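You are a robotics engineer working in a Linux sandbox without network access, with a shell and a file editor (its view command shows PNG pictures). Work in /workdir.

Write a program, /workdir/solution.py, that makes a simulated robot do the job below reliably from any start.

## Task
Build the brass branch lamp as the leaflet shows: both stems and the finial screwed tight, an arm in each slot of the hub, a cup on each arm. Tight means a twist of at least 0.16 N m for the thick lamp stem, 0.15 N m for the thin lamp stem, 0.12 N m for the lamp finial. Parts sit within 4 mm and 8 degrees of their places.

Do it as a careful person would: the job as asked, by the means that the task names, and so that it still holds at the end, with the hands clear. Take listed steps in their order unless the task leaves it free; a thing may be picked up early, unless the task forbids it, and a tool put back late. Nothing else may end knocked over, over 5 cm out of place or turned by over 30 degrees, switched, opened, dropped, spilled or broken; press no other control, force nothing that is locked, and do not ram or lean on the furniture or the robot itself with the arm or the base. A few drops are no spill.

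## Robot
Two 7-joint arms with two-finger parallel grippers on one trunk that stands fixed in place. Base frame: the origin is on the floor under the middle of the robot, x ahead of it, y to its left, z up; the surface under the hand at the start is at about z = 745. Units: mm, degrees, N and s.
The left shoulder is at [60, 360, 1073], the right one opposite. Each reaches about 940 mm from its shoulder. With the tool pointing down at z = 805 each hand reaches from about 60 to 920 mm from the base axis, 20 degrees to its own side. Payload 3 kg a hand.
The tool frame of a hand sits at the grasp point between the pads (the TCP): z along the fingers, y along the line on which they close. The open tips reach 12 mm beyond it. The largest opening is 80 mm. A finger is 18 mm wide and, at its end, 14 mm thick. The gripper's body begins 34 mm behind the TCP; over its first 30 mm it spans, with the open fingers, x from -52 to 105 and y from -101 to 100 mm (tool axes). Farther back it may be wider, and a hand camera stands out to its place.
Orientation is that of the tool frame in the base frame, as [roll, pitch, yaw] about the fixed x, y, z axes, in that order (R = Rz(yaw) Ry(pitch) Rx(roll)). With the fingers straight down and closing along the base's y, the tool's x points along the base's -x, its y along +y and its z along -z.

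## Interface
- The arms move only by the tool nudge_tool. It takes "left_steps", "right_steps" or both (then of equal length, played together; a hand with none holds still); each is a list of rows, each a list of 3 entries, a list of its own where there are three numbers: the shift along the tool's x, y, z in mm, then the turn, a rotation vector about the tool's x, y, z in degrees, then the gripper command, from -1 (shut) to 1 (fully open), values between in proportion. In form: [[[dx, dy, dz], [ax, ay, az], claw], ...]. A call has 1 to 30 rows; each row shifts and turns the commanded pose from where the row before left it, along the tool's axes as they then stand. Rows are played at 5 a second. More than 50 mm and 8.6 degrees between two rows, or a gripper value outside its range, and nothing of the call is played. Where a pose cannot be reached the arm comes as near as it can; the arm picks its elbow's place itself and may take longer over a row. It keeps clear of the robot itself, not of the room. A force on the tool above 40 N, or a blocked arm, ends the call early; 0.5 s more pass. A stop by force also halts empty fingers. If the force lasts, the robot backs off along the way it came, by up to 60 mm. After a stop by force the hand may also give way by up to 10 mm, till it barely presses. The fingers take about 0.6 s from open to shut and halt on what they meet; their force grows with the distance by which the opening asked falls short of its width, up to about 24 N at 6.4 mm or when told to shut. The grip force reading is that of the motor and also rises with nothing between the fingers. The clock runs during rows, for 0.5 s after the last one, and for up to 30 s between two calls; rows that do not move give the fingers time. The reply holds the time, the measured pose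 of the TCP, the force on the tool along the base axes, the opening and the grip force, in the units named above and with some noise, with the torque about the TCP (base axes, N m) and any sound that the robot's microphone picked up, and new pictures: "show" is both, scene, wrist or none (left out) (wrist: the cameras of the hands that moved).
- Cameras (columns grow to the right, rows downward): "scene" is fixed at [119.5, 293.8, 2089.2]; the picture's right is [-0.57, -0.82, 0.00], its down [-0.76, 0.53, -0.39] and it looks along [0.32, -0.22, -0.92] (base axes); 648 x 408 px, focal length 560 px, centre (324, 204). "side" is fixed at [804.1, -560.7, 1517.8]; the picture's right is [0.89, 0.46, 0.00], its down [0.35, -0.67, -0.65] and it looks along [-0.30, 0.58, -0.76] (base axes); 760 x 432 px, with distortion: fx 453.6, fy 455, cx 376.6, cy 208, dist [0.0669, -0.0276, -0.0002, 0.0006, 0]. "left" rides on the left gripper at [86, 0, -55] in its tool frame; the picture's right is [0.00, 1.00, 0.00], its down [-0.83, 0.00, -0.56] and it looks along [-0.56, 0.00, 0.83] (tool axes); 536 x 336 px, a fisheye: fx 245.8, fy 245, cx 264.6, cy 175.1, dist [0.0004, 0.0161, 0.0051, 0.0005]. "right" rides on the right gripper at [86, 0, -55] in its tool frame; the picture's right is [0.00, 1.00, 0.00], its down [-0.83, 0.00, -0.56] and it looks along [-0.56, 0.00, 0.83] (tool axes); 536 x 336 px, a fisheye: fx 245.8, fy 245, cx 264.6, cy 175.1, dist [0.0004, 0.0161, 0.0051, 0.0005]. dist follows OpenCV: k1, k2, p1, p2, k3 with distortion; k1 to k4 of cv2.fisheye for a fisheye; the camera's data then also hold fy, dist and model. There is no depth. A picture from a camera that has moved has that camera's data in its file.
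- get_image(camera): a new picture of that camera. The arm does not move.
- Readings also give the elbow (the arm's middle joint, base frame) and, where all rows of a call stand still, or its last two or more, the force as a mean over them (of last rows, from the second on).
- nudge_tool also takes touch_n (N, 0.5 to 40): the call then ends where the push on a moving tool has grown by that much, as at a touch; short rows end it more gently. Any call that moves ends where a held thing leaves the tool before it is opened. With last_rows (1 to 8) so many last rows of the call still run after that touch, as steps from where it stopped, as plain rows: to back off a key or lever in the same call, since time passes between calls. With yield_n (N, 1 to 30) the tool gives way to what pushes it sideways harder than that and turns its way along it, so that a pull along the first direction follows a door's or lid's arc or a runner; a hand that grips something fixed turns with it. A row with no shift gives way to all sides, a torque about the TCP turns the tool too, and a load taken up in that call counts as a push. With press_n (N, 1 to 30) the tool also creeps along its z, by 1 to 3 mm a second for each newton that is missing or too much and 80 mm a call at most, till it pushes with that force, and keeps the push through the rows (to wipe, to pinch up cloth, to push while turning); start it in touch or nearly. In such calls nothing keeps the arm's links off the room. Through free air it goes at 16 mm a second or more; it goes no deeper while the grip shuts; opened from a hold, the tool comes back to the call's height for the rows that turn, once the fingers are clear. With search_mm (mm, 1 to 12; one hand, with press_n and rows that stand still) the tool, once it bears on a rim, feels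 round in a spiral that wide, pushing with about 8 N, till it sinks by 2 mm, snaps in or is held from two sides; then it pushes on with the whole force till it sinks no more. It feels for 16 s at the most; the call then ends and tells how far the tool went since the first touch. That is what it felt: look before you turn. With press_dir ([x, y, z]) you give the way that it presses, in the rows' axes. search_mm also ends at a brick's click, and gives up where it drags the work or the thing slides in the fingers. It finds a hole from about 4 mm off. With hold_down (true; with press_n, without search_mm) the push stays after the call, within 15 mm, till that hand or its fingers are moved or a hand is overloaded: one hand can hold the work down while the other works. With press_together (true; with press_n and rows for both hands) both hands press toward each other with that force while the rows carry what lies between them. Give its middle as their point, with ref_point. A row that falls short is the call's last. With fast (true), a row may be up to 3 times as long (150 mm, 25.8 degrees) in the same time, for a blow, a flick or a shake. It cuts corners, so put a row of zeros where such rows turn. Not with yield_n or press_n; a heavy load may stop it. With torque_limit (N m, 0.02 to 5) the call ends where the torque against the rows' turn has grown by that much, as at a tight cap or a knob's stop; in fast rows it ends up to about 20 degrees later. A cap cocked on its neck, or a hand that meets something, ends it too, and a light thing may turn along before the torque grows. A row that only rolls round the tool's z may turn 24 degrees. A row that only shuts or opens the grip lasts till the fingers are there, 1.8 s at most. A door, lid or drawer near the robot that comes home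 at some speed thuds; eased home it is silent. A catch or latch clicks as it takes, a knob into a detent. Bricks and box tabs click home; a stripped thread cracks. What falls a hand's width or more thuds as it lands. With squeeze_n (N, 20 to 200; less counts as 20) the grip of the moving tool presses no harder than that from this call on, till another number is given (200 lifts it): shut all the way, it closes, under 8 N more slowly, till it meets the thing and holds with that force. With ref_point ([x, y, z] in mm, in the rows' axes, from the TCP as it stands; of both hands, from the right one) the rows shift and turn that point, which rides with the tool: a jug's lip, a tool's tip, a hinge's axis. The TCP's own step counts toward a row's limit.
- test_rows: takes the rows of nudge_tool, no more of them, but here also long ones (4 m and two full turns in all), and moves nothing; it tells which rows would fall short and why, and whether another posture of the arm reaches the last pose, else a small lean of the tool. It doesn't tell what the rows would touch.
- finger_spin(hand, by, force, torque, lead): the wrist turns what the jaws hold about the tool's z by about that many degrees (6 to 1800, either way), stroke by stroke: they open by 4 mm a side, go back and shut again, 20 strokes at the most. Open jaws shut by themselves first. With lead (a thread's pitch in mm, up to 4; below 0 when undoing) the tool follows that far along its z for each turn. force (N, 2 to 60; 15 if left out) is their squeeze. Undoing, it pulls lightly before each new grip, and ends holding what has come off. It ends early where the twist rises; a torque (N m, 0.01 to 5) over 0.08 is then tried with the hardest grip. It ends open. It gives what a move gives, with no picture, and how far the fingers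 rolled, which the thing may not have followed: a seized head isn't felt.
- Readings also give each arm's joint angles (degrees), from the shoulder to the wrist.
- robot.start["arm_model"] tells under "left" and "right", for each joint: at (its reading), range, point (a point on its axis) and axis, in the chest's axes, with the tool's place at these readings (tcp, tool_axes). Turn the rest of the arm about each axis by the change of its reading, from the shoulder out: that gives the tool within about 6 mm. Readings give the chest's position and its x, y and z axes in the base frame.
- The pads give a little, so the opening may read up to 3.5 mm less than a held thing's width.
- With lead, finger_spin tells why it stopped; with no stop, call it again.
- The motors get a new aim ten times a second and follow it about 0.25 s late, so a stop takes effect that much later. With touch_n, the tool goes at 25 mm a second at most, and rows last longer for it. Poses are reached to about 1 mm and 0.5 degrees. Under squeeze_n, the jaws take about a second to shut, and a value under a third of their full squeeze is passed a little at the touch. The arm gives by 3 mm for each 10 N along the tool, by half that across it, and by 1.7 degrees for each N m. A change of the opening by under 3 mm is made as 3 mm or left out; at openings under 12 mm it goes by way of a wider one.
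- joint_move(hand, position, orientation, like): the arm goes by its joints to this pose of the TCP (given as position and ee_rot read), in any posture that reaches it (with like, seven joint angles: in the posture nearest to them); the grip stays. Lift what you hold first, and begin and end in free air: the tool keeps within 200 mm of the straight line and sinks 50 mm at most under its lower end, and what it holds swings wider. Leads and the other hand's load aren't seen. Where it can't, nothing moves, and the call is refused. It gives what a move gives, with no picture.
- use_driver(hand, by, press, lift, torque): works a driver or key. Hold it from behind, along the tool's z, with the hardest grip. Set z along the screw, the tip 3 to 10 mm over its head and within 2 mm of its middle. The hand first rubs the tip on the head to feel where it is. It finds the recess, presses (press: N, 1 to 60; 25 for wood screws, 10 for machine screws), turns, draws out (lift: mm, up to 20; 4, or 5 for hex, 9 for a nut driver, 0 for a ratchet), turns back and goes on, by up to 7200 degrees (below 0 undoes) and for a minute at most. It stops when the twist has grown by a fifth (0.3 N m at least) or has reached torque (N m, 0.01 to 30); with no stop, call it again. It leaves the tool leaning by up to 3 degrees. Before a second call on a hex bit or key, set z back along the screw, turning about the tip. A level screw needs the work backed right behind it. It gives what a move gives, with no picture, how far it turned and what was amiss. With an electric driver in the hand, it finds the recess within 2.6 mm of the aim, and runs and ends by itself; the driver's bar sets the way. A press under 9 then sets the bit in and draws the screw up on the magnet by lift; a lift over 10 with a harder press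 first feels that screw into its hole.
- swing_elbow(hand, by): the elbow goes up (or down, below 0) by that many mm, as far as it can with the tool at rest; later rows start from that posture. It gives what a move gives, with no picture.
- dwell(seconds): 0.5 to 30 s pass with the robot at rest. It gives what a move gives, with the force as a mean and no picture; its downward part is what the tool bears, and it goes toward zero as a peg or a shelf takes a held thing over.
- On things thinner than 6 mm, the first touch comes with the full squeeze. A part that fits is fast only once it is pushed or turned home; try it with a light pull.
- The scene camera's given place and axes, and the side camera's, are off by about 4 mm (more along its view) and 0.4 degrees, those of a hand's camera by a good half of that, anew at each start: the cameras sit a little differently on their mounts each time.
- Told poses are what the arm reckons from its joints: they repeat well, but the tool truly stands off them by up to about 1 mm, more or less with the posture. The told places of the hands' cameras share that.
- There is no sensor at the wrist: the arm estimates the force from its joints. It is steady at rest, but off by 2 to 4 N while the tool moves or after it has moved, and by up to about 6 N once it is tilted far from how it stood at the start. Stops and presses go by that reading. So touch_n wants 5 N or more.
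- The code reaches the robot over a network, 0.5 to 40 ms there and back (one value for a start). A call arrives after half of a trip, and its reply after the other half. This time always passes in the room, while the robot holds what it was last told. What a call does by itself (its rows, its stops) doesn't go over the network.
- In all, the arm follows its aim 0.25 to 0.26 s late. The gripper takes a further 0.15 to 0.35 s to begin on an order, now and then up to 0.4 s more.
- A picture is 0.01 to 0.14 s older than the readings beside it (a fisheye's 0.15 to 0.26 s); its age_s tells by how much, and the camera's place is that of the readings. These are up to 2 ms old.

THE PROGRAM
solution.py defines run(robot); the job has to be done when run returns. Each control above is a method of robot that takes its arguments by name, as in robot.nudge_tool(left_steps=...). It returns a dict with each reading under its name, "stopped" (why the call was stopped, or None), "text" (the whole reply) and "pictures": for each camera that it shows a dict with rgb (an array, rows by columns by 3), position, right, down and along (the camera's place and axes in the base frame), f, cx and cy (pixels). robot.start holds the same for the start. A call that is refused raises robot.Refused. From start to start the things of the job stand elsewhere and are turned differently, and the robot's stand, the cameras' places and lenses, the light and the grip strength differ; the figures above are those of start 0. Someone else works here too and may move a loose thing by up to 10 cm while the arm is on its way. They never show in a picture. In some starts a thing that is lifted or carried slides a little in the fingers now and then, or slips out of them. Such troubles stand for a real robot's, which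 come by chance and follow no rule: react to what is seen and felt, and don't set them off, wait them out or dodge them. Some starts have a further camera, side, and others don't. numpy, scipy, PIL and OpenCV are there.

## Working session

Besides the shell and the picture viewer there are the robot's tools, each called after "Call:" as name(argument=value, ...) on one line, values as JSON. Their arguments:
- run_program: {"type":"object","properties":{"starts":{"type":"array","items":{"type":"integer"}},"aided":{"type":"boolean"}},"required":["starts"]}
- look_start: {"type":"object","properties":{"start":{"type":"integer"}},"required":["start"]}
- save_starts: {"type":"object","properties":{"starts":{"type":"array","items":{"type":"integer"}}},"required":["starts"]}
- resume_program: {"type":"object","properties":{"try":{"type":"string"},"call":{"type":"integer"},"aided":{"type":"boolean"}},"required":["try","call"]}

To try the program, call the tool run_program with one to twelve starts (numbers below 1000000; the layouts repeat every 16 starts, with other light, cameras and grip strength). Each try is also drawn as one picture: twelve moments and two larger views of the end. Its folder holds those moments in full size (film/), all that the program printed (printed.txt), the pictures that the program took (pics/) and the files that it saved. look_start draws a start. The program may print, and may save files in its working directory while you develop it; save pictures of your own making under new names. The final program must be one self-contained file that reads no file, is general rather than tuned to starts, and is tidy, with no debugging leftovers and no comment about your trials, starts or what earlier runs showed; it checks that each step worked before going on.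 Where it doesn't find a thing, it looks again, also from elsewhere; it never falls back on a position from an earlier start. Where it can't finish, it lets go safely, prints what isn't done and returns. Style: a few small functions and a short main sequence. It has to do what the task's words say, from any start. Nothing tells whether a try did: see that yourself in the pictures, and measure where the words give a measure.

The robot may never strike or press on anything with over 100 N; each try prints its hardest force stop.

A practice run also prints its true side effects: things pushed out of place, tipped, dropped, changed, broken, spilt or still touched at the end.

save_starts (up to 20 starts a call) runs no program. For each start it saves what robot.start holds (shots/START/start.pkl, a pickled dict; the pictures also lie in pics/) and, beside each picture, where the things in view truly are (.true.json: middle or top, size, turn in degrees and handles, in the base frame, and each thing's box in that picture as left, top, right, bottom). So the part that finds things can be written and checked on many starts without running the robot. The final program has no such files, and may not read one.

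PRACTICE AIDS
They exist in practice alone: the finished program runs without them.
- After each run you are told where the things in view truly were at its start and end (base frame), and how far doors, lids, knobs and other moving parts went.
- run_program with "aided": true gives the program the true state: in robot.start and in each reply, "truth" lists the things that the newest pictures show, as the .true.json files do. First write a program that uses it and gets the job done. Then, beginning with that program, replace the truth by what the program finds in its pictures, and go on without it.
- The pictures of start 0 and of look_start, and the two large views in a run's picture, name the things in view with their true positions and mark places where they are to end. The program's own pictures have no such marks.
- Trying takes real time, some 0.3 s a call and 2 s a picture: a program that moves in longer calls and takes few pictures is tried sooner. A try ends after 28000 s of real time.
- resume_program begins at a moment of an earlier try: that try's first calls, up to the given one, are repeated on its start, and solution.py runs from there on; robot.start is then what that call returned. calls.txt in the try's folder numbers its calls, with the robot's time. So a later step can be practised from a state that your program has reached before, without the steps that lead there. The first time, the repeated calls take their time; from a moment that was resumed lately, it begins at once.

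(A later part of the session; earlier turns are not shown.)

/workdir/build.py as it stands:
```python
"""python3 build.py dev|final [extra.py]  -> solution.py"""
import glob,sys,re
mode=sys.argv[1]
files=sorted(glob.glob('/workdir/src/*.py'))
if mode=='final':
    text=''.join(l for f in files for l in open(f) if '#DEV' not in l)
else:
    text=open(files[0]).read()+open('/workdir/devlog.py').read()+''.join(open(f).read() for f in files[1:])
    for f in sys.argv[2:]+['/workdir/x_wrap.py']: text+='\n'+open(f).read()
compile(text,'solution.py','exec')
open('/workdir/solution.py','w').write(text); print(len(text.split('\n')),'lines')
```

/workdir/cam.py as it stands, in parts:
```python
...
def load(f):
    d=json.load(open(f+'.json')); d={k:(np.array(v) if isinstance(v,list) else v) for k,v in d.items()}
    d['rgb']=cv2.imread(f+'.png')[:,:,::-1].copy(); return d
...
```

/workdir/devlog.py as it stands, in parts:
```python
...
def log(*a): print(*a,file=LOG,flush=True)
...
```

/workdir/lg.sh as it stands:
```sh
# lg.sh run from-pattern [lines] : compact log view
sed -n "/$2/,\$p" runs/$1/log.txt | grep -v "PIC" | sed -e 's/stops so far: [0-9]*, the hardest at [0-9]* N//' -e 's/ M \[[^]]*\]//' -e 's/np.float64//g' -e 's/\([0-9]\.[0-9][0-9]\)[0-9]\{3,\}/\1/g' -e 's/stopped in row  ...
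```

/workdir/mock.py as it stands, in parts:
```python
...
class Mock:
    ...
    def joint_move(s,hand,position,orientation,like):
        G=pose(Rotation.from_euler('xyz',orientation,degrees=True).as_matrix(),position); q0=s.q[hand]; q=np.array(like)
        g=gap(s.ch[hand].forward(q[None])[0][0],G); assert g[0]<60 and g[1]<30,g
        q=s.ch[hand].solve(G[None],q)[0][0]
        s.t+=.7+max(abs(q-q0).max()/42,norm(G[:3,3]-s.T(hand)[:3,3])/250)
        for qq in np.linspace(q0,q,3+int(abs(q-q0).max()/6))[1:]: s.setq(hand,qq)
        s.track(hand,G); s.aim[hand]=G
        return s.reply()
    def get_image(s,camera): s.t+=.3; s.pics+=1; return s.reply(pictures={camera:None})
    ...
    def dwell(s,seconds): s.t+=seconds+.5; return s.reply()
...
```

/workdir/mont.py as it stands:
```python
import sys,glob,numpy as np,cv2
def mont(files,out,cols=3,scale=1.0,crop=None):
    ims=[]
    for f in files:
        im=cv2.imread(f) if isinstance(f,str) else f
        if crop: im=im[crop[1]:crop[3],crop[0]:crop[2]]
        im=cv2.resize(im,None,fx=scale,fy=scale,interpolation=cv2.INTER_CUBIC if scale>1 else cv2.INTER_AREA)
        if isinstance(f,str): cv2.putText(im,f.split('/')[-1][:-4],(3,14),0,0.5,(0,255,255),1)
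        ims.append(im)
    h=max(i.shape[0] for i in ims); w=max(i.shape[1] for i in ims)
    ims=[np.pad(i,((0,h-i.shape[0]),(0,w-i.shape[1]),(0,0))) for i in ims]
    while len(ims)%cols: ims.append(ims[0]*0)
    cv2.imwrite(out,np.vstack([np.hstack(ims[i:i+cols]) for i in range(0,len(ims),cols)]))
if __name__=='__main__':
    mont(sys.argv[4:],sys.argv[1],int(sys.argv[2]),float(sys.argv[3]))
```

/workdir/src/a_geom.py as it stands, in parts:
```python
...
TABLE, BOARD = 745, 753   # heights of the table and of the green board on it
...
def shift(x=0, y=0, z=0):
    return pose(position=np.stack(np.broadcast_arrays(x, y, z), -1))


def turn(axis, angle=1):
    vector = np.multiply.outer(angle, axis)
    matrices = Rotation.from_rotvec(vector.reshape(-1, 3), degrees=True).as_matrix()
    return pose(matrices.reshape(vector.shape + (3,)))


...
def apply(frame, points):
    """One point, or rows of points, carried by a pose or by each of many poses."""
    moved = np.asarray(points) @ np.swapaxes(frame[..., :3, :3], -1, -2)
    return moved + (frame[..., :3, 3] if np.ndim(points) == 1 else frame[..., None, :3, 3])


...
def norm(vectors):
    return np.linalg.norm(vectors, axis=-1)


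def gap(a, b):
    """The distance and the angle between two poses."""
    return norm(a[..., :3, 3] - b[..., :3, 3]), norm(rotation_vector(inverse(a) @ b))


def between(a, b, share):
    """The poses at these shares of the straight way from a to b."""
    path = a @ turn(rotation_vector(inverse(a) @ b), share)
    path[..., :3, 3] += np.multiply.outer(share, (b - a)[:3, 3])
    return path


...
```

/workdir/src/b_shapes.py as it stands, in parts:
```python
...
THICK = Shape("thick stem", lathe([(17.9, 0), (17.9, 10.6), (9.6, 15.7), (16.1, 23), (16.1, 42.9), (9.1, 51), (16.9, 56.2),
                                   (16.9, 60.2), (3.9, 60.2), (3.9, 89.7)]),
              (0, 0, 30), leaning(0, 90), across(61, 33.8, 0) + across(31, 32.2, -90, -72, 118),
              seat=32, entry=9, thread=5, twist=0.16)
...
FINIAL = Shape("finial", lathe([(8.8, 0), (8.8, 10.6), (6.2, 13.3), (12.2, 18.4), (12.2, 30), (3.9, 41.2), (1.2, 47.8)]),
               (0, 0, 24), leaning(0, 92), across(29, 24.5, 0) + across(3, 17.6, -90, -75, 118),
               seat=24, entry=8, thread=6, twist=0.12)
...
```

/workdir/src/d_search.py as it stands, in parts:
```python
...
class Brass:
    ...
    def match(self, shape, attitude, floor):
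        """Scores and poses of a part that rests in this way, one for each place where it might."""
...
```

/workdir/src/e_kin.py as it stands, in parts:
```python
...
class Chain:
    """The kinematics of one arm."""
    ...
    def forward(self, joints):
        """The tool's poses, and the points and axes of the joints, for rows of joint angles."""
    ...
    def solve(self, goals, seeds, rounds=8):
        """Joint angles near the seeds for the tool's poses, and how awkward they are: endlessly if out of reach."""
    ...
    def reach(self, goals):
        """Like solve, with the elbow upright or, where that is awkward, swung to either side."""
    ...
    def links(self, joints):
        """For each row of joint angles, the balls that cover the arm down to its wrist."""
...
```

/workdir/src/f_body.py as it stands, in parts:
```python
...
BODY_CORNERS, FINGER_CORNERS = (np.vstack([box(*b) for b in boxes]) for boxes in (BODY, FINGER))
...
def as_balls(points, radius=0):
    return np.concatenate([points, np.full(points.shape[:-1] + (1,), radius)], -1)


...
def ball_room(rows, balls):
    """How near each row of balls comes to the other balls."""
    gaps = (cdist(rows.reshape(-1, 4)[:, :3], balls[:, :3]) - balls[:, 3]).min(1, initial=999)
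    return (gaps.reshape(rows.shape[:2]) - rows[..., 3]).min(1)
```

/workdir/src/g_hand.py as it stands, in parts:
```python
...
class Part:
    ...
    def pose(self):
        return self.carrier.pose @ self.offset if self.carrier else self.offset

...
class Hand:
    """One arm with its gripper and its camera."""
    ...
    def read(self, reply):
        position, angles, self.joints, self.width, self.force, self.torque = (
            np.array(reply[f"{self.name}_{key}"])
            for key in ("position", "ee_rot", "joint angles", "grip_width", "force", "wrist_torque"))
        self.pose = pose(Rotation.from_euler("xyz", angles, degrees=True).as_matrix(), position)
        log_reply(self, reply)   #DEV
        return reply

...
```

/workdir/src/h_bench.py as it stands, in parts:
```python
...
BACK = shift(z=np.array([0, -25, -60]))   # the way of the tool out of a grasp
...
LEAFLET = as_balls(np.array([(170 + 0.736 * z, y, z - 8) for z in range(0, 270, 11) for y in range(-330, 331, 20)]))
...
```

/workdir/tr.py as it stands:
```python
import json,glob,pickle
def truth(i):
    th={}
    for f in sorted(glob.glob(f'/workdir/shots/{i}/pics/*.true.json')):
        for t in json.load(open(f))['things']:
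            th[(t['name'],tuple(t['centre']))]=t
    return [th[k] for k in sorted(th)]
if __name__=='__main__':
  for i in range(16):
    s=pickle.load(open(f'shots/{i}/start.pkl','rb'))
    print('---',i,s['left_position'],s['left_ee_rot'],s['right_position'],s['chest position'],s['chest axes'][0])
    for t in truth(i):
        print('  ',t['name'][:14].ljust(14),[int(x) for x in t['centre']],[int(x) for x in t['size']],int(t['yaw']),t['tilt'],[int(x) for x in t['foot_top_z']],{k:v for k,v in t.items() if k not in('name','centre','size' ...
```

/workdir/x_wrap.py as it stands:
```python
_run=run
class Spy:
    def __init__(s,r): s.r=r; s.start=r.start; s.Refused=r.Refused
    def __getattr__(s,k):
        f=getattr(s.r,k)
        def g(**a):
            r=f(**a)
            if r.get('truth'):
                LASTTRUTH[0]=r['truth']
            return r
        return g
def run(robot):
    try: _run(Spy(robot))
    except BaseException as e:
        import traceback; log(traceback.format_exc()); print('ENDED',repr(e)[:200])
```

```bash
cd /workdir && bash lg.sh 018_start13 "fetch finial" 70 | grep -v "File\|\^\|~~"; ls runs/018_start13/pics | tail -8
```

```text
fetch finial [640.3 130.1 953. ] yaw -156.0 tilt 0.0 direct [array([1.7]) array([1.8])]
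pick finial right hold 1 cost 30.4 [656.6 -208.3 766.3] yaw 12.6 tilt 92.0
 travel left vias 0 checked 1 cost 105 ends [40.7 99. ]
 #151 l t306.2 [487.1 420. 1070.3] [-179.9 0.0 54.7] F [0.7 -1. -1.3] w 31.3 0.0 
 travel right vias 0 checked 1 cost 132 ends [99. 33.5]
 #152 r t308.4 [651.8 -209. 826. ] [180.0 -1.8 12.4] F [0. -0.5 0.6] w 38.3 0.0 
 see support 0.80 moved ((1.68) (0.11))
 finial [657.1 -209.9 766.2] yaw 12.4 tilt 92.0 | middle-truth [-0.2 -0.1 0.4] true yaw -90.0 tilt 92
 #154 r t309.9 [652.7 -211. 791.7] [179.7 -2.1 13.0] F [-2.3 1.2 1.3] w 31.3 0.2 
 #155 r t312.2 [653.9 -210.6 765.6] [179.8 -2.0 13.0] F [-0.3 -0.7 2.5] w 31.3 0.1 
 short 1.0 low True
 #156 r t313.3 [653.9 -210.7 765.5] [179.8 -2.0 13.0] F [0.1 -0.8 1.3] w 17.1 42.6 
 width 17.1 nominal 17.6
 #157 r t314.4 [653.2 -211.1 809.3] [179.8 -2.0 13.0] F [-0.1 1.3 -0.9] w 17.1 42.6 
 hold finial support 0.50 12 change [-0.3 0. -0.5] [0. -0.1 -0. ]
 finial [656.1 -210.5 810.5] yaw 7.9 tilt 91.9 | middle-truth [-1.2 -0.9 -0.3] true yaw -91.0 tilt 92
handover right to hold 0 cost 9.8 [508. -70. 990.] yaw 120.0 tilt 0.0
 travel right vias 1 checked 9 cost 145 ends [18.9 99. ]
 #159 r t316.1 [652.6 -210.5 859.1] [179.8 -2.0 13.0] F [0.2 1.2 -2.5] w 17.1 42.8 
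 #160 r t318.8 [507.2 -68.8 992.6] [148.1 89.9 -91.7] F [0.8 3.5 4.7] w 17.1 43.1 
 travel left vias 0 checked 1 cost 133 ends [99. 18.6]
 #161 l t321.7 [507.9 -69.6 1078.3] [179.8 0.0 -29.7] F [0.9 -0.5 -0.6] w 31.3 0.0 
 hold finial support 0.75 40 change [0.7 0.1 0.2] [0.2 1.3 0.5]
 finial [507.5 -69.7 988.9] yaw 120.0 tilt 1.4 | middle-truth [0.4 -0.1 -1.2] true yaw -69.0 tilt 1
 #164 l t324.0 [507. -67.6 1063.5] [179.2 -0.9 -30.1] F [0.6 0.9 -0.6] w 38.3 0.0 
 #165 l t326.4 [507.1 -68.5 1018.3] [179.2 -0.9 -30.1] F [1. -1.9 -1. ] w 38.3 0.1 
 #166 l t327.5 [507.2 -68.5 1018. ] [179.2 -0.9 -30.1] F [1.1 -1.7 -1.2] w 23.8 42.6 
 width 23.8 nominal 24.5
 #167 r t328.6 [506.8 -68.5 993. ] [163.9 89.8 -75.9] F [2.9 3.6 7.4] w 31.0 0.1 
 #168 r t329.7 [536.8 -120.8 993.2] [164.2 89.8 -75.6] F [1.5 2.7 4.7] w 31.0 0.0 
 hold finial support 0.78 68 change [0.8 0.7 -0.8] [0.7 -4.1 -0. ]
 finial [506.4 -68.9 989.8] yaw 149.9 tilt 3.3 | middle-truth [0.6 -0.5 0.6] true yaw -69.0 tilt 1
seat finial left [640.3 130.1 953. ] yaw 54.0 tilt 0.0
 travel right vias 0 checked 1 cost 129 ends [13.3 99. ]
 #171 r t332.8 [486.5 -420.1 1070.9] [-179.9 0.2 -44.7] F [-0.4 1.6 0.8] w 31.0 0.0 
 travel left vias 0 checked 1 cost 270 ends [99. 66.8]
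 #172 l t339.2 [692.2 97.8 1039.5] [179.4 -4.3 -126.2] F [-0.2 -1.7 -3.3] w 23.8 43.3 
 hold finial support 0.82 54 change [-1.5 -0.1 0.5] [-0.8 2. -0.1]
 finial [691.1 97.9 1010.8] yaw 53.9 tilt 2.2 | middle-truth [-0.2 1.4 -0.3] true yaw -165.0 tilt 3
 lamp support 0.86 moved [0.1 0.2] to [640.4 130.3]
 #174 l t341.1 [640.5 128.9 996.2] [179.8 -2.1 -126.1] F [0.3 1.3 -0.3] w 23.8 43.0 
 hold finial support 0.69 28 change [-1. -0. 0.9] [-1.3 -2.8 -0. ]
 finial [641.1 132. 966.6] yaw 53.9 tilt 3.4 | middle-truth [0.9 1.6 -0.5] true yaw -165.0 tilt 1
 lamp support 0.91 moved [0.2 -0.1] to [640.5 130.2]
 #176 l t342.2 [640.6 128.9 993. ] [-178.5 -5.0 -125.9] F [1.2 1.2 -1.6] w 23.8 42.4 
 #177 l t343.7 [640.8 129.2 990.4] [-178.5 -4.9 -125.9] F [1. 1.1 -0.7] w 23.8 43.0 TOUCH3
 #178 l t344.6 [640.3 129.2 990.2] [-178.3 -4.8 -125.9] F [2.3 1.9 4.2] w 23.8 42.7 
 inserted short 3.0 height 7.5
 #179 l t347.7 [641.8 127.6 990.1] [-178.5 -5.2 -32.5] F [-4.3 -4.2 6.9] w 23.8 42.8 
 #180 l t348.6 [642.2 128.7 990.5] [-178.5 -5.2 -32.4] F [-3.1 -3.5 1.8] w 23.8 43.1 
 pull rise 0.4
 #181 l t349.3 [642.3 128.7 990.4] [-178.4 -5.2 -32.4] F [-4.3 -3. 7.2] w 23.8 43.0 
 #182 l t351.3 [642.2 128.8 990.4] [-178.4 -5.1 -32.3] F [-2.5 -1.9 -0.6] w 33.9 0.0 heard: thud
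 #183 l t354.6 [639.9 129.2 985.4] [-178.5 -5.0 -101.9] F [1.2 -1.5 -1.8] w 33.9 0.0 
 #184 l t355.7 [641. 128.6 985.4] [-178.5 -4.9 -102.1] F [1. -1.4 -2. ] w 0.0 33.7 
 #185 l t359.1 [642.3 129.5 984.3] [-178.5 -5.1 -32.4] F [-2.5 -0.6 -2.1] w 0.0 33.4 
 #186 l t360.2 [642.4 129.8 984.2] [-178.4 -5.1 -32.5] F [-2.3 0. -2.2] w 33.9 0.1 
 #187 l t363.5 [640.7 129.6 984. ] [-178.5 -5.1 -101.6] F [-0.4 -0.9 -2.5] w 33.9 0.0 
 #188 l t364.6 [640.4 128.6 983.8] [-178.5 -5.1 -102.1] F [-0.1 -1. -2.9] w 0.0 34.1 
 #189 l t367.9 [641.8 129.9 982.9] [-178.7 -5.2 -32.7] F [-2.8 0.1 -1.8] w 0.0 33.3 
 #190 l t369.0 [642. 130.2 982.4] [-178.7 -5.2 -32.5] F [-1.8 0.1 -1.8] w 33.9 0.1 
 #191 l t372.3 [641.1 128.8 982.5] [-178.6 -4.9 -102.0] F [-1.2 -1.3 -0.5] w 33.9 0.0 
 #192 l t373.5 [640.9 128.5 982.5] [-178.6 -4.9 -102.1] F [-1.7 -1.2 0.2] w 0.0 33.6 
 #193 l t376.8 [642.1 130.9 980.8] [-178.8 -5.3 -32.6] F [0.3 0. -1.6] w 0.0 33.2 
 #194 l t378.8 [642.2 130.9 980.7] [-178.6 -5.3 -32.4] F [0.1 -0.5 -1.4] w 0.0 33.2 the jaws are shut and hold nothing fingers rolled: 0.0 | strokes: 0
 #195 l t379.9 [642.2 130.9 980.6] [-178.6 -5.3 -32.4] F [0.2 -0.4 -1.2] w 13.9 0.0 
 #196 l t381.0 [637. 132.4 1040.4] [-178.6 -5.3 -32.4] F [0. -0.9 -2. ] w 13.9 0.1 
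 seated? finial support 0.34 1 [-0. -0. -1.8] [-0. 0. -1.5]
 finial [640.6 130.2 953. ] yaw 54.0 tilt 0.0 | middle-truth [-84.4 15.2 211.9] true yaw 62.0 tilt 92
TROUBLE the finial does not sit right
201_left.json
201_left.png
204_left.json
204_left.png
206_left.json
206_left.png
230_left.json
230_left.png
```

```bash
cd /workdir && cat > t6.py <<'E'
from dev import *
def show(n,q0,shape,hold,place):
    st=pickle.load(open(f'shots/{n}/start.pkl','rb')); c=Chain(st,'right')
    print(st['arm_model']['right']['range'])
    G=place@shape.grasps[hold]; q,a=c.reach((G@BACK[2])[None]); q,a=c.solve(G[None],q); print('target',q,a)
    Q=np.linspace(q0,q[0],11); T=c.forward(Q)[0]; P=T[:,:3,3]
    for i in range(11): print(Q[i].round(),P[i],norm(P[i]-(P[0]+(P[-1]-P[0])*i/10)).round())
show(5,np.array([25,18,-1,140,-80,22,-52.]),THICK,3,shift(458,190,990)@turn(Z,180))
show(3,np.array([23,32,0,105,1,44,18.]),FINIAL,1,shift(458,-70,990)@turn(Z,120))
E
python3 t6.py; grep "#140 " runs/018_start11/log.txt; grep -h "joint_move" runs/018_start5/calls.txt | tail -2
```

```text
[[-164.0, 164.0], [-99.0, 99.0], [-164.0, 164.0], [6.0, 174.0], [-164.0, 164.0], [-33.0, 179.0], [-209.0, 119.0]]
target [[  70.36   38.13    0.    109.5  -121.12  103.75  -31.27]] [0.]
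[ 25.  18.  -1. 140. -80.  22. -52.] [ 498.42 -161.3   814.4 ] 0.0
[ 30.  20.  -1. 137. -84.  30. -50.] [ 509.53 -147.08  813.99] 33.0
[ 34.  22.  -1. 134. -88.  38. -48.] [ 522.54 -128.28  819.29] 61.0
[ 39.  24.  -1. 131. -92.  47. -46.] [ 535.65 -103.77  830.24] 83.0
[ 43.  26.  -1. 128. -96.  55. -44.] [546.7  -73.02 846.59] 97.0
[  48.   28.   -0.  125. -101.   63.  -42.] [553.4  -36.16 867.9 ] 103.0
[  52.   30.   -0.  122. -105.   71.  -40.] [553.53   5.95 893.52] 101.0
[  57.   32.   -0.  119. -109.   79.  -37.] [545.18  51.82 922.65] 90.0
[  61.   34.   -0.  116. -113.   87.  -35.] [526.9   99.42 954.35] 69.0
[  66.   36.   -0.  113. -117.   96.  -33.] [497.87 146.34 987.51] 39.0
[  70.   38.    0.  110. -121.  104.  -31.] [ 458.  190. 1021.] 0.0
[[-164.0, 164.0], [-99.0, 99.0], [-164.0, 164.0], [6.0, 174.0], [-164.0, 164.0], [-33.0, 179.0], [-209.0, 119.0]]
target [[  10.74   20.3     0.    125.95   73.78  100.56 -147.75]] [0.]
[ 23.  32.   0. 105.   1.  44.  18.] [ 652.32 -107.32  864.26] 0.0
[ 22.  31.   0. 107.   8.  50.   1.] [ 623.06 -119.72  856.28] 28.0
[ 21.  30.   0. 109.  16.  55. -15.] [ 592.68 -126.16  852.62] 50.0
[ 19.  28.   0. 111.  23.  61. -32.] [ 562.74 -127.07  853.76] 66.0
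[ 18.  27.   0. 113.  30.  67. -48.] [ 534.73 -123.2   859.99] 75.0
[ 17.  26.   0. 115.  37.  72. -65.] [ 509.92 -115.6   871.36] 78.0
[ 16.  25.   0. 118.  45.  78. -81.] [ 489.34 -105.55  887.71] 74.0
[ 14.  24.   0. 120.  52.  84. -98.] [473.7  -94.5  908.69] 64.0
[  13.   23.    0.  122.   59.   89. -115.] [463.34 -83.93 933.72] 48.0
[  12.   21.    0.  124.   67.   95. -131.] [458.24 -75.32 962.1 ] 26.0
[  11.   20.    0.  126.   74.  101. -148.] [458. -70. 993.] 0.0
    #140 r t279.6 [557.  -69.4 992.2] [-31.5, 89.6, 88.7] F [-1.9  1.1 -2.8] M [-0.15, -0.06, -0.35] w 17.1 37.2 q [   9   33    0  105   74  104 -141]   
26 47.3 s joint_move
33 56.0 s joint_move
```

```bash
cd /workdir && cat > t6.py <<'E'
from dev import *
st=pickle.load(open(f'shots/5/start.pkl','rb')); c=Chain(st,'right')
G=shift(458,190,990)@turn(Z,180)@THICK.grasps[3]
q0=np.array([25,18,-1,140,-80,22,-52.]); d=np.array([54,30,-20,132,-98,34,-24])-q0
for s in np.arange(0,5,.4):
    T=c.forward((q0+s*d)[None])[0][0]; print(round(s,1),(q0+s*d).round(),T[:3,3],gap(T,G))
E
python3 t6.py; grep "#33 " runs/018_start5/log.txt; ls runs/018_start5/film
```

```text
0.0 [ 25.  18.  -1. 140. -80.  22. -52.] [ 498.42 -161.3   814.4 ] (np.float64(409.5450919598011), np.float64(93.32778334813638))
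0.4 [ 37.  23.  -9. 137. -87.  27. -41.] [ 503.3  -152.78  793.59] (np.float64(413.84316242133485), np.float64(87.00423342446034))
0.8 [ 48.  28. -16. 134. -94.  32. -30.] [ 515.66 -141.17  782.9 ] (np.float64(411.93414056324593), np.float64(78.0692500184005))
1.2 [  60.   32.  -24.  130. -102.   36.  -18.] [ 534.2  -120.46  785.38] (np.float64(397.12211753804684), np.float64(66.85023405600217))
1.6 [  71.   37.  -31.  127. -109.   41.   -7.] [554.38 -84.58 803.12] (np.float64(363.5344640227243), np.float64(54.10933140396612))
2.0 [  83.   42.  -39.  124. -116.   46.    4.] [568.25 -29.12 836.77] (np.float64(306.77381112065365), np.float64(41.62622038190825))
2.4 [  95.   47.  -47.  121. -123.   51.   15.] [565.09  46.71 885.35] (np.float64(224.50504592104198), np.float64(33.82481602385221))
2.8 [ 106.   52.  -54.  118. -130.   56.   26.] [533.34 138.5  946.15] (np.float64(118.02372691998758), np.float64(37.38964920329804))
3.2 [ 118.   56.  -62.  114. -138.   60.   38.] [ 463.19  236.12 1014.9 ] (np.float64(46.80609057043015), np.float64(51.83186545155788))
3.6 [ 129.   61.  -69.  111. -145.   65.   49.] [ 349.59  324.51 1086.18] (np.float64(184.64778325338852), np.float64(71.70172418485144))
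4.0 [ 141.   66.  -77.  108. -152.   70.   60.] [ 194.5   386.16 1153.99] (np.float64(354.40067518675204), np.float64(93.88830743999888))
4.4 [ 153.   71.  -85.  105. -159.   75.   71.] [   7.92  404.52 1212.48] (np.float64(534.0933215817228), np.float64(116.88668701907466))
4.8 [ 164.   76.  -92.  102. -166.   80.   82.] [-192.99  367.74 1256.67] (np.float64(714.7850071538013), np.float64(139.6835295982941))
    #33 r t56.0 [ 525.1 -126.2  786.5] [-178.9, -49.2, -26.6] F [1.3 0.7 4.3] M [-0.03, 0.71, 0.21] w 32.8 37.1 q [ 54  30 -20 132 -98  34 -24]  stopped (right hand): the force on the tool passed its limit at 44 N ( stops so far: 1, the hardest at 44 N
00_0s.png
01_7s.png
02_12s.png
03_12s.png
04_17s.png
05_23s.png
06_31s.png
07_36s.png
08_47s.png
09_47s.png
10_53s.png
11_56s.png
```

View /workdir/runs/018_start3/film.png

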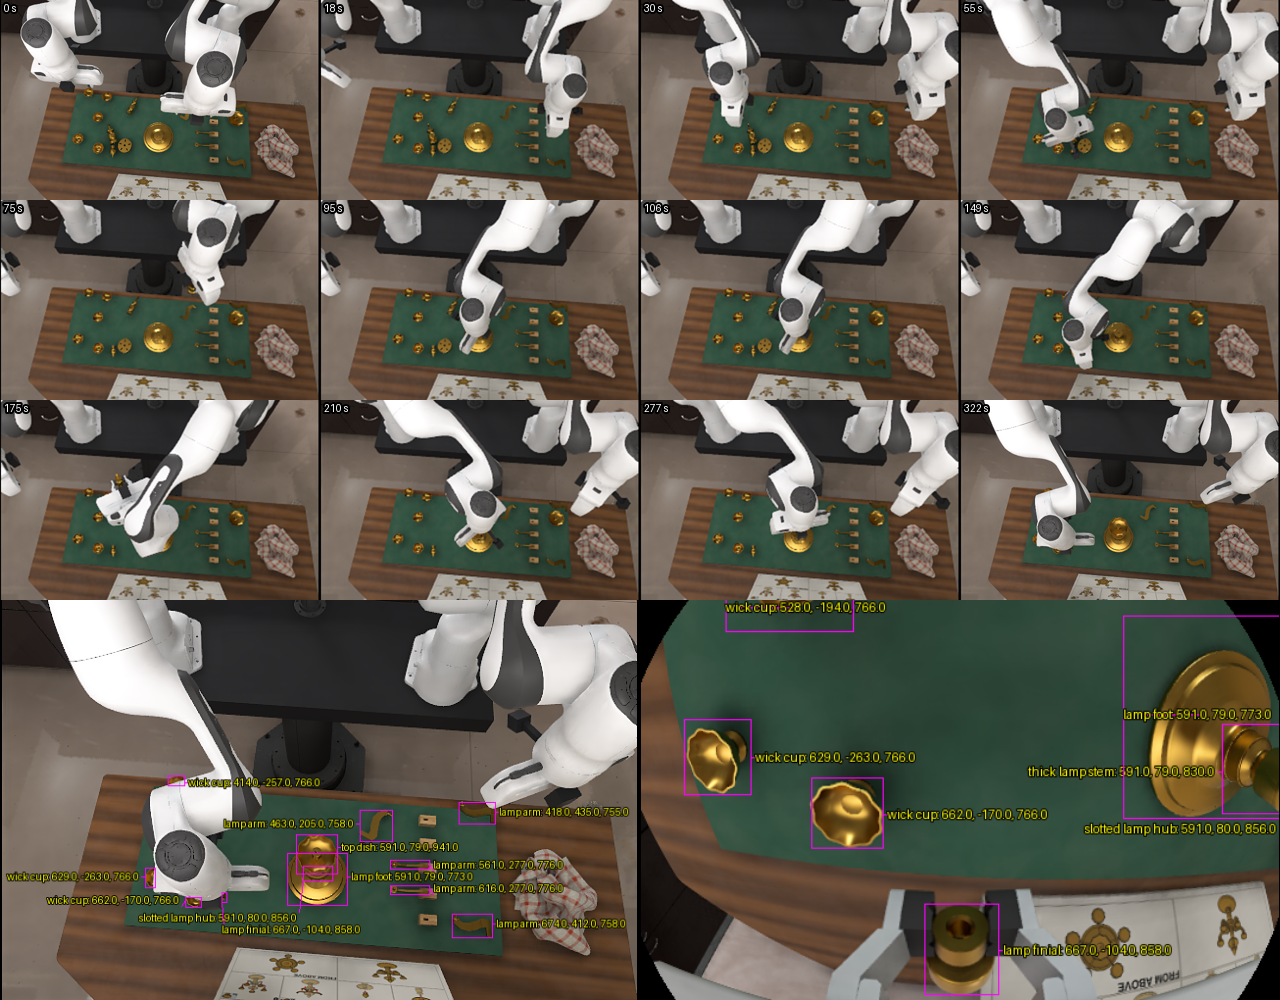

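```bash
cd /workdir && cat > x_jm.py <<'E'
def run(robot):
    warnings.simplefilter("ignore")
    L,R=Hand(robot,'left'),Hand(robot,'right'); L.other,R.other=R,L
    def go(h,q,tag=''):
        q=np.array(q,float); G=h.chain.forward(q[None])[0][0]; q0=h.joints; p0=h.pose[:3,3]
        t0=robot.dwell(seconds=0.5)['t']
        try: r=robot.joint_move(hand=h.name,position=G[:3,3].tolist(),orientation=Rotation.from_matrix(G[:3,:3]).as_euler('xyz',degrees=True).tolist(),like=q.tolist())
        except robot.Refused as e: print(tag,q,'REFUSED',e); return
        h.read(r); print(tag,q,'off',(h.joints-q).round(),'time %.1f expected %.1f'%(r['t']-t0,.7+max(abs(q-q0).max()/42,norm(G[:3,3]-p0)/250)),r['stopped'])
    go(L,[-8,-20,0,140,0,60,20])
    go(R,[23,32,0,105,1,44,18],'A0')
    go(R,[10.74,20.3,0,125.95,73.78,100.56,-147.75],'A1')
    go(R,[23,32,0,105,1,44,18],'A0')
    go(R,[17,26,0,115,37,72,-65],'Ahalf')
    go(R,[10.74,20.3,0,125.95,73.78,100.56,-147.75],'A1')
    go(R,[25,5,-1,140,-80,35,-52],'B0')
    go(R,[70.36,38.13,0,109.5,-121.12,103.75,-31.27],'B1')
    go(R,[25,5,-1,140,-80,35,-52],'B0')
    go(R,[48,20,0,125,-101,63,-42],'Bhalf')
    go(R,[59,30,0,117,-111,83,-37],'B3q')
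    go(R,[70.36,38.13,0,109.5,-121.12,103.75,-31.27],'B1')
E
python3 build.py dev x_jm.py
```

```text
1410 lines
```

Call:
run_program(starts=[3])

```text
start 3: the program ran to its end; ended at 45 s after 24 calls; force stops 0; side effects: none; picture: runs/019_start3/film.png
truly, at the start (base frame, mm): slotted lamp hub middle [641.0, -61.0, 764.0], turned -90.0 degrees; lamp arm middle [463.0, 205.0, 758.0], turned 155.0 degrees; lamp arm middle [418.0, 435.0, 755.0], turned -92.0 degrees; lamp arm middle [561.0, 277.0, 776.0], turned -90.0 degrees; lamp arm middle [616.0, 277.0, 776.0], turned -90.0 degrees; lamp arm middle [674.0, 412.0, 758.0], turned -87.0 degrees; wick cup middle [429.0, -170.0, 766.0], turned -45.0 degrees; wick cup middle [528.0, -194.0, 766.0], turned -13.0 degrees; wick cup middle [662.0, -170.0, 766.0], turned -21.0 degrees; wick cup middle [414.0, -257.0, 766.0], turned -44.0 degrees; wick cup middle [629.0, -263.0, 766.0], turned 26.0 degrees; top dish middle [480.0, 420.0, 765.0], turned -7.0 degrees; thick lamp stem middle [595.0, -127.0, 770.0], turned -64.0 degrees; thin lamp stem middle [453.0, -47.0, 765.0], turned 157.0 degrees; lamp finial middle [669.0, -110.0, 765.0], turned 6.0 degrees; lamp foot middle [591.0, 79.0, 773.0], turned -90.0 degrees
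truly, at the end (base frame, mm): slotted lamp hub middle [641.0, -61.0, 764.0], turned -90.0 degrees; lamp arm middle [463.0, 205.0, 758.0], turned 155.0 degrees; lamp arm middle [418.0, 435.0, 755.0], turned -92.0 degrees; lamp arm middle [561.0, 277.0, 776.0], turned -90.0 degrees; lamp arm middle [616.0, 277.0, 776.0], turned -90.0 degrees; lamp arm middle [674.0, 412.0, 758.0], turned -87.0 degrees; wick cup middle [429.0, -170.0, 766.0], turned -45.0 degrees; wick cup middle [528.0, -194.0, 766.0], turned -13.0 degrees; wick cup middle [662.0, -170.0, 766.0], turned -21.0 degrees; wick cup middle [414.0, -257.0, 766.0], turned -44.0 degrees; wick cup middle [629.0, -263.0, 766.0], turned 26.0 degrees; top dish middle [480.0, 420.0, 765.0], turned -7.0 degrees; thick lamp stem middle [595.0, -127.0, 770.0], turned -64.0 degrees; thin lamp stem middle [453.0, -47.0, 765.0], turned 157.0 degrees; lamp finial middle [669.0, -110.0, 765.0], turned 6.0 degrees; lamp foot middle [591.0, 79.0, 773.0], turned -90.0 degrees
 [ -8. -20.   0. 140.   0.  60.  20.] off [ 0.  0.  0. -0.  0.  0.  0.] time 2.1 expected 1.7 None
A0 [ 23.  32.   0. 105.   1.  44.  18.] off [-0. -0.  0.  0. -0. -0.  0.] time 2.0 expected 1.8 None
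A1 [  10.7   20.3    0.   126.    73.8  100.6 -147.8] off [-2. -0.  2.  0. -0. -1.  0.] time 4.6 expected 4.7 None
A0 [ 23.  32.   0. 105.   1.  44.  18.] off [-0. -0.  0.  0. -0. -0.  0.] time 4.6 expected 4.6 None
Ahalf [ 17.  26.   0. 115.  37.  72. -65.] off [ 0.  0. -0.  0.  0.  0. -0.] time 2.7 expected 2.7 None
A1 [  10.7   20.3    0.   126.    73.8  100.6 -147.8] off [-1.  0.  1. -0. -0. -0.  0.] time 2.6 expected 2.7 None
B0 [ 25.   5.  -1. 140. -80.  35. -52.] off [-1.  0.  1. -0.  0.  0. -1.] time 4.3 expected 4.4 None
B1 [  70.4   38.1    0.   109.5 -121.1  103.8  -31.3] off [ 46.  19. -55.  -2.  30. -32.   7.] time 3.3 expected 2.3 None
B0 [ 25.   5.  -1. 140. -80.  35. -52.] off [ 0.  0. -1.  0. -0. -0.  0.] time 3.3 expected 2.9 None
Bhalf [  48.   20.    0.  125. -101.   63.  -42.] off [ 0.  0.  0.  0.  0.  0. -0.] time 1.4 expected 1.4 None
B3q [  59.   30.    0.  117. -111.   83.  -37.] off [-1. -0.  1.  0. -0.  0. -0.] time 1.2 expected 1.2 None
B1 [  70.4   38.1    0.   109.5 -121.1  103.8  -31.3] off [-1. -0.  1.  0. -0.  0. -0.] time 1.2 expected 1.3 None
```

```bash
cd /workdir && cat > t6.py <<'E'
from dev import *
import re
def metrics(c,a,b):
    Q=np.linspace(a,b,41); T,pts,ax=c.forward(Q); P=T[:,:3,3]; s=np.linspace(0,1,41)
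    def seg(P):
        d=P[-1]-P[0]; u=np.clip((P-P[0])@d/(d@d+1e-9),0,1); return norm(P-P[0]-u[:,None]*d).max()
    def sag(P): return min(P[0,2],P[-1,2])-P[:,2].min()
    L=between(T[0],T[-1],s)
    low=apply(T,BODY_CORNERS)[...,2].min(1)
    return np.array([norm(P[-1]-P[0]),seg(P),norm(P-L[:,:3,3]).max(),sag(P),gap(T,L)[1].max(),seg(pts[:,5]),sag(pts[:,5]),seg(pts[:,3]),sag(pts[:,3]),min(low[0],low[-1])-low.min(),low.min(),P[:,2].max()-max(P[0,2],P[-1,2])]).round()
print('len seg bulge sag ori wristseg wristsag elbowseg elbowsag bodysag low rise')
st=pickle.load(open(f'shots/3/start.pkl','rb')); c=Chain(st,'right')
B1=np.array([70.36,38.13,0,109.5,-121.12,103.75,-31.27]); B0=np.array([25,5,-1,140,-80,35,-52.])
print('fail',metrics(c,B0,B1)); print('pass',metrics(c,B0,B1+[46,19,-55,-2,30,-32,7]))
print('fail',metrics(c,np.array([25,18,-1,140,-80,22,-52.]),B1)); print('pass',metrics(c,np.array([25,18,-1,140,-80,22,-52.]),B1+[46,19,-55,-2,30,-32,7]))
print('A   ',metrics(c,np.array([23,32,0,105,1,44,18.]),np.array([10.74,20.3,0,125.95,73.78,100.56,-147.75])))
M=[]
for n in (3,5,11,13):
    st=pickle.load(open(f'shots/{n}/start.pkl','rb')); ch={k[0]:Chain(st,k) for k in('left','right')}; last={k:c.at for k,c in ch.items()}
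    kinds={int(l.split()[0]):l.split()[-1] for l in open(f'runs/018_start{n}/calls.txt')}
    for l in open(f'runs/018_start{n}/log.txt'):
        m=re.match(r' +#(\d+) (.) t.* w ([\d.]+) ([\d.]+) q \[([^\]]*)\]',l)
        if m:
            q=np.array(m[5].split(),float)
            if kinds[int(m[1])]=='joint_move': M.append(np.r_[metrics(ch[m[2]],last[m[2]],q),n,int(m[1]),float(m[4])>5,q[2]])
            last[m[2]]=q
M=np.array(M); print(len(M))
for j in (1,3,4,9): print(j); print(M[np.argsort(-M[:,j])[:6]].astype(int))
E
python3 t6.py
```

```text
len seg bulge sag ori wristseg wristsag elbowseg elbowsag bodysag low rise
fail [404.  64.  84.   2.  16.  53.   0.  37.   0.   0. 859.   0.]
pass [404.  93. 142.  58.  21.  77.   6.  97.   0.  22. 838.   0.]
fail [410.  75. 104.   1.  19.  49.   0.  25.   0.  22. 808.   0.]
pass [410.  84. 163.  27.  22.  71.  31.  81.   0.  62. 768.   0.]
A    [236.  78.  78.  12.  41.   7.   0.   4.   0.  68. 820.   0.]
122
1
[[ 635  129  132    0    1  122    0  102    0    0  913    3   11   83    0    2]
 [ 514   80   83    0    2   80    0   68    0    0 1011    2    3  137    0    0]
 [ 588   79   80    5    9   84    0   70    0    0  919    0    3  110    0   -1]
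 [ 249   76   80   13   13    0    0    0    0   74  815    0   13  160    1    1]
 [ 494   75   78    0    0   72    0   63    0    0  969    0   11   82    0   -1]
 [ 504   75   79    0    1   71    0   66    0    0  864    0   13   72    0    2]]
3
[[249  76  80  13  13   0   0   0   0  74 815   0  13 160   1   1]
 [  3   7   8   7   1   6   5   4   0   8 913   0  13  25   0 -31]
 [  4   7   7   6 180   5   4   3   0   6 916   0  11  24   0 -28]
 [588  79  80   5   9  84   0  70   0   0 919   0   3 110   0  -1]
 [208  63  85   3  22   6   0   2   0  43 791   0  11 140   1   0]
 [  2   3   4   3 180   3   3   2   0   3 921   0   3  25   0 -28]]
4
[[   2    3    4    3  180    3    3    2    0    3  921    0    3   25    0  -28]
 [   0    0    0    0  180    0    0    0    0    0  921    0    5   11    0    0]
 [   3    3    3    3  180    2    2    2    0    2  921    0    5   24    0  -27]
 [   4    7    7    6  180    5    4    3    0    6  916    0   11   24    0  -28]
 [ 246   14   14    0  180   14    0    6    0    0 1053    0   13  172    1    0]
 [ 145    7    8    0  180    7    0    4    0    0 1051    0   11  152    1    0]]
9
[[249  76  80  13  13   0   0   0   0  74 815   0  13 160   1   1]
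 [212  27  78   3  18  18   0   7   0  47 798   0   3  98   1   3]
 [279  46  81   2  27   5   0   2   0  45 807   0  13  34   1  -2]
 [208  63  85   3  22   6   0   2   0  43 791   0  11 140   1   0]
 [416  61  71   0  16   7   0   2   0  40 807   0   3  34   1   0]
 [383  46  77   0  24  10   0   0   0  13 824   0  13  96   1   2]]
```

```bash
cd /workdir && cat > t7.py <<'E'
from dev import *
import re
st=pickle.load(open(f'shots/3/start.pkl','rb')); c=Chain(st,'right')
Q=[]
for f in('v/m1.log','v/m2.log'):
    for l in open(f):
        m=re.match(r' +#(\d+) r t.* q \[([^\]]*)\]',l)
        if m: Q.append(np.array(m[2].split(),float))
Q=np.unique(np.round(np.array(Q)/3)*3,axis=0); T=c.forward(Q)[0]
Q=Q[(T[:,2,3]>870)&(abs(Q[:,2])<35)&(T[:,0,3]<680)]; T=c.forward(Q)[0]; odd=Q[T[:,2,2]>-.6]; print(len(Q),len(odd))
rng=np.random.default_rng(1); seq=[np.array([-8,-20,0,140,0,60,20.])]
other=np.vstack([Chain(st,'left').links(seq[0][None])[0],as_balls(np.array([[487,420,1120.]]),120)])
while len(seq)<200:
    q=(odd if rng.random()<.6 else Q); q=q[rng.integers(len(q))]
    P=np.linspace(seq[-1],q,15); T=c.forward(P)[0]; p=T[:,:3,3]
    if abs(q-seq[-1])[:6].max()>40 and apply(T,BODY_CORNERS)[...,2].min()>830 and norm(p-np.linspace(p[0],p[-1],15)).max()<150 and min(p[0,2],p[-1,2])-p[:,2].min()<35 and ball_room(np.hstack([c.links(P),as_balls(apply(T,BODY_CORNERS))]),np.vstack([other,LEAFLET+[571,79,BOARD,0]])).min()>30: seq.append(q)
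open('x_seq.py','w').write('SEQ=np.array(%s)\n'%np.array(seq).astype(int).tolist())
E
python3 t7.py; cat > x_jm.py <<'E'
def run(robot):
    warnings.simplefilter("ignore")
    L,R=Hand(robot,'left'),Hand(robot,'right'); L.other,R.other=R,L
    def go(h,q,tag=''):
        q=np.array(q,float); G=h.chain.forward(q[None])[0][0]; q0=h.joints; p0=h.pose[:3,3]
        t0=robot.get_image(camera='scene').get('t') if 0 else T[0]
        try: r=robot.joint_move(hand=h.name,position=G[:3,3].tolist(),orientation=Rotation.from_matrix(G[:3,:3]).as_euler('xyz',degrees=True).tolist(),like=q.tolist())
        except robot.Refused as e: log('JM',q0.round(),q,'REFUSED',e); return False
        h.read(r); T[0]=r['t']; off=abs(h.joints-q).max()
        log('JM',q0.round(),q,'off %.0f'%off,'time %.1f expected %.1f'%(r['t']-t0,.7+max(abs(q-q0).max()/42,norm(G[:3,3]-p0)/250)),r['stopped'],'BAD' if off>6 else '',(h.joints-q).round() if off>6 else '')
        return off<=6
    T=[0]
    go(L,[-8,-20,0,140,0,60,20]); go(R,SEQ[0])
    k=int(round(robot.start['pictures']['scene']['position'][0]*10))%4 if 0 else PART(robot)
    for i in range(50*k,50*k+50):
        if not go(R,SEQ[i]):
            for q in np.linspace(R.joints,SEQ[i],4)[1:]: go(R,q)
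E
python3 - <<'E'
import pickle
d={}
for k,n in enumerate((3,4,5,14)):
    s=pickle.load(open(f'/workdir/shots/{n}/start.pkl','rb')); d[round(s['pictures']['scene']['position'][0],1)]=k
print(d); open('/workdir/x_seq.py','a').write("def PART(r): return %r[round(r.start['pictures']['scene']['position'][0],1)]\n"%{float(a):b for a,b in d.items()})
E
python3 build.py dev x_seq.py x_jm.py
```

```text
546 96
{np.float64(802.2): 0, np.float64(253.4): 1, np.float64(226.6): 2, np.float64(179.4): 3}
1409 lines
```

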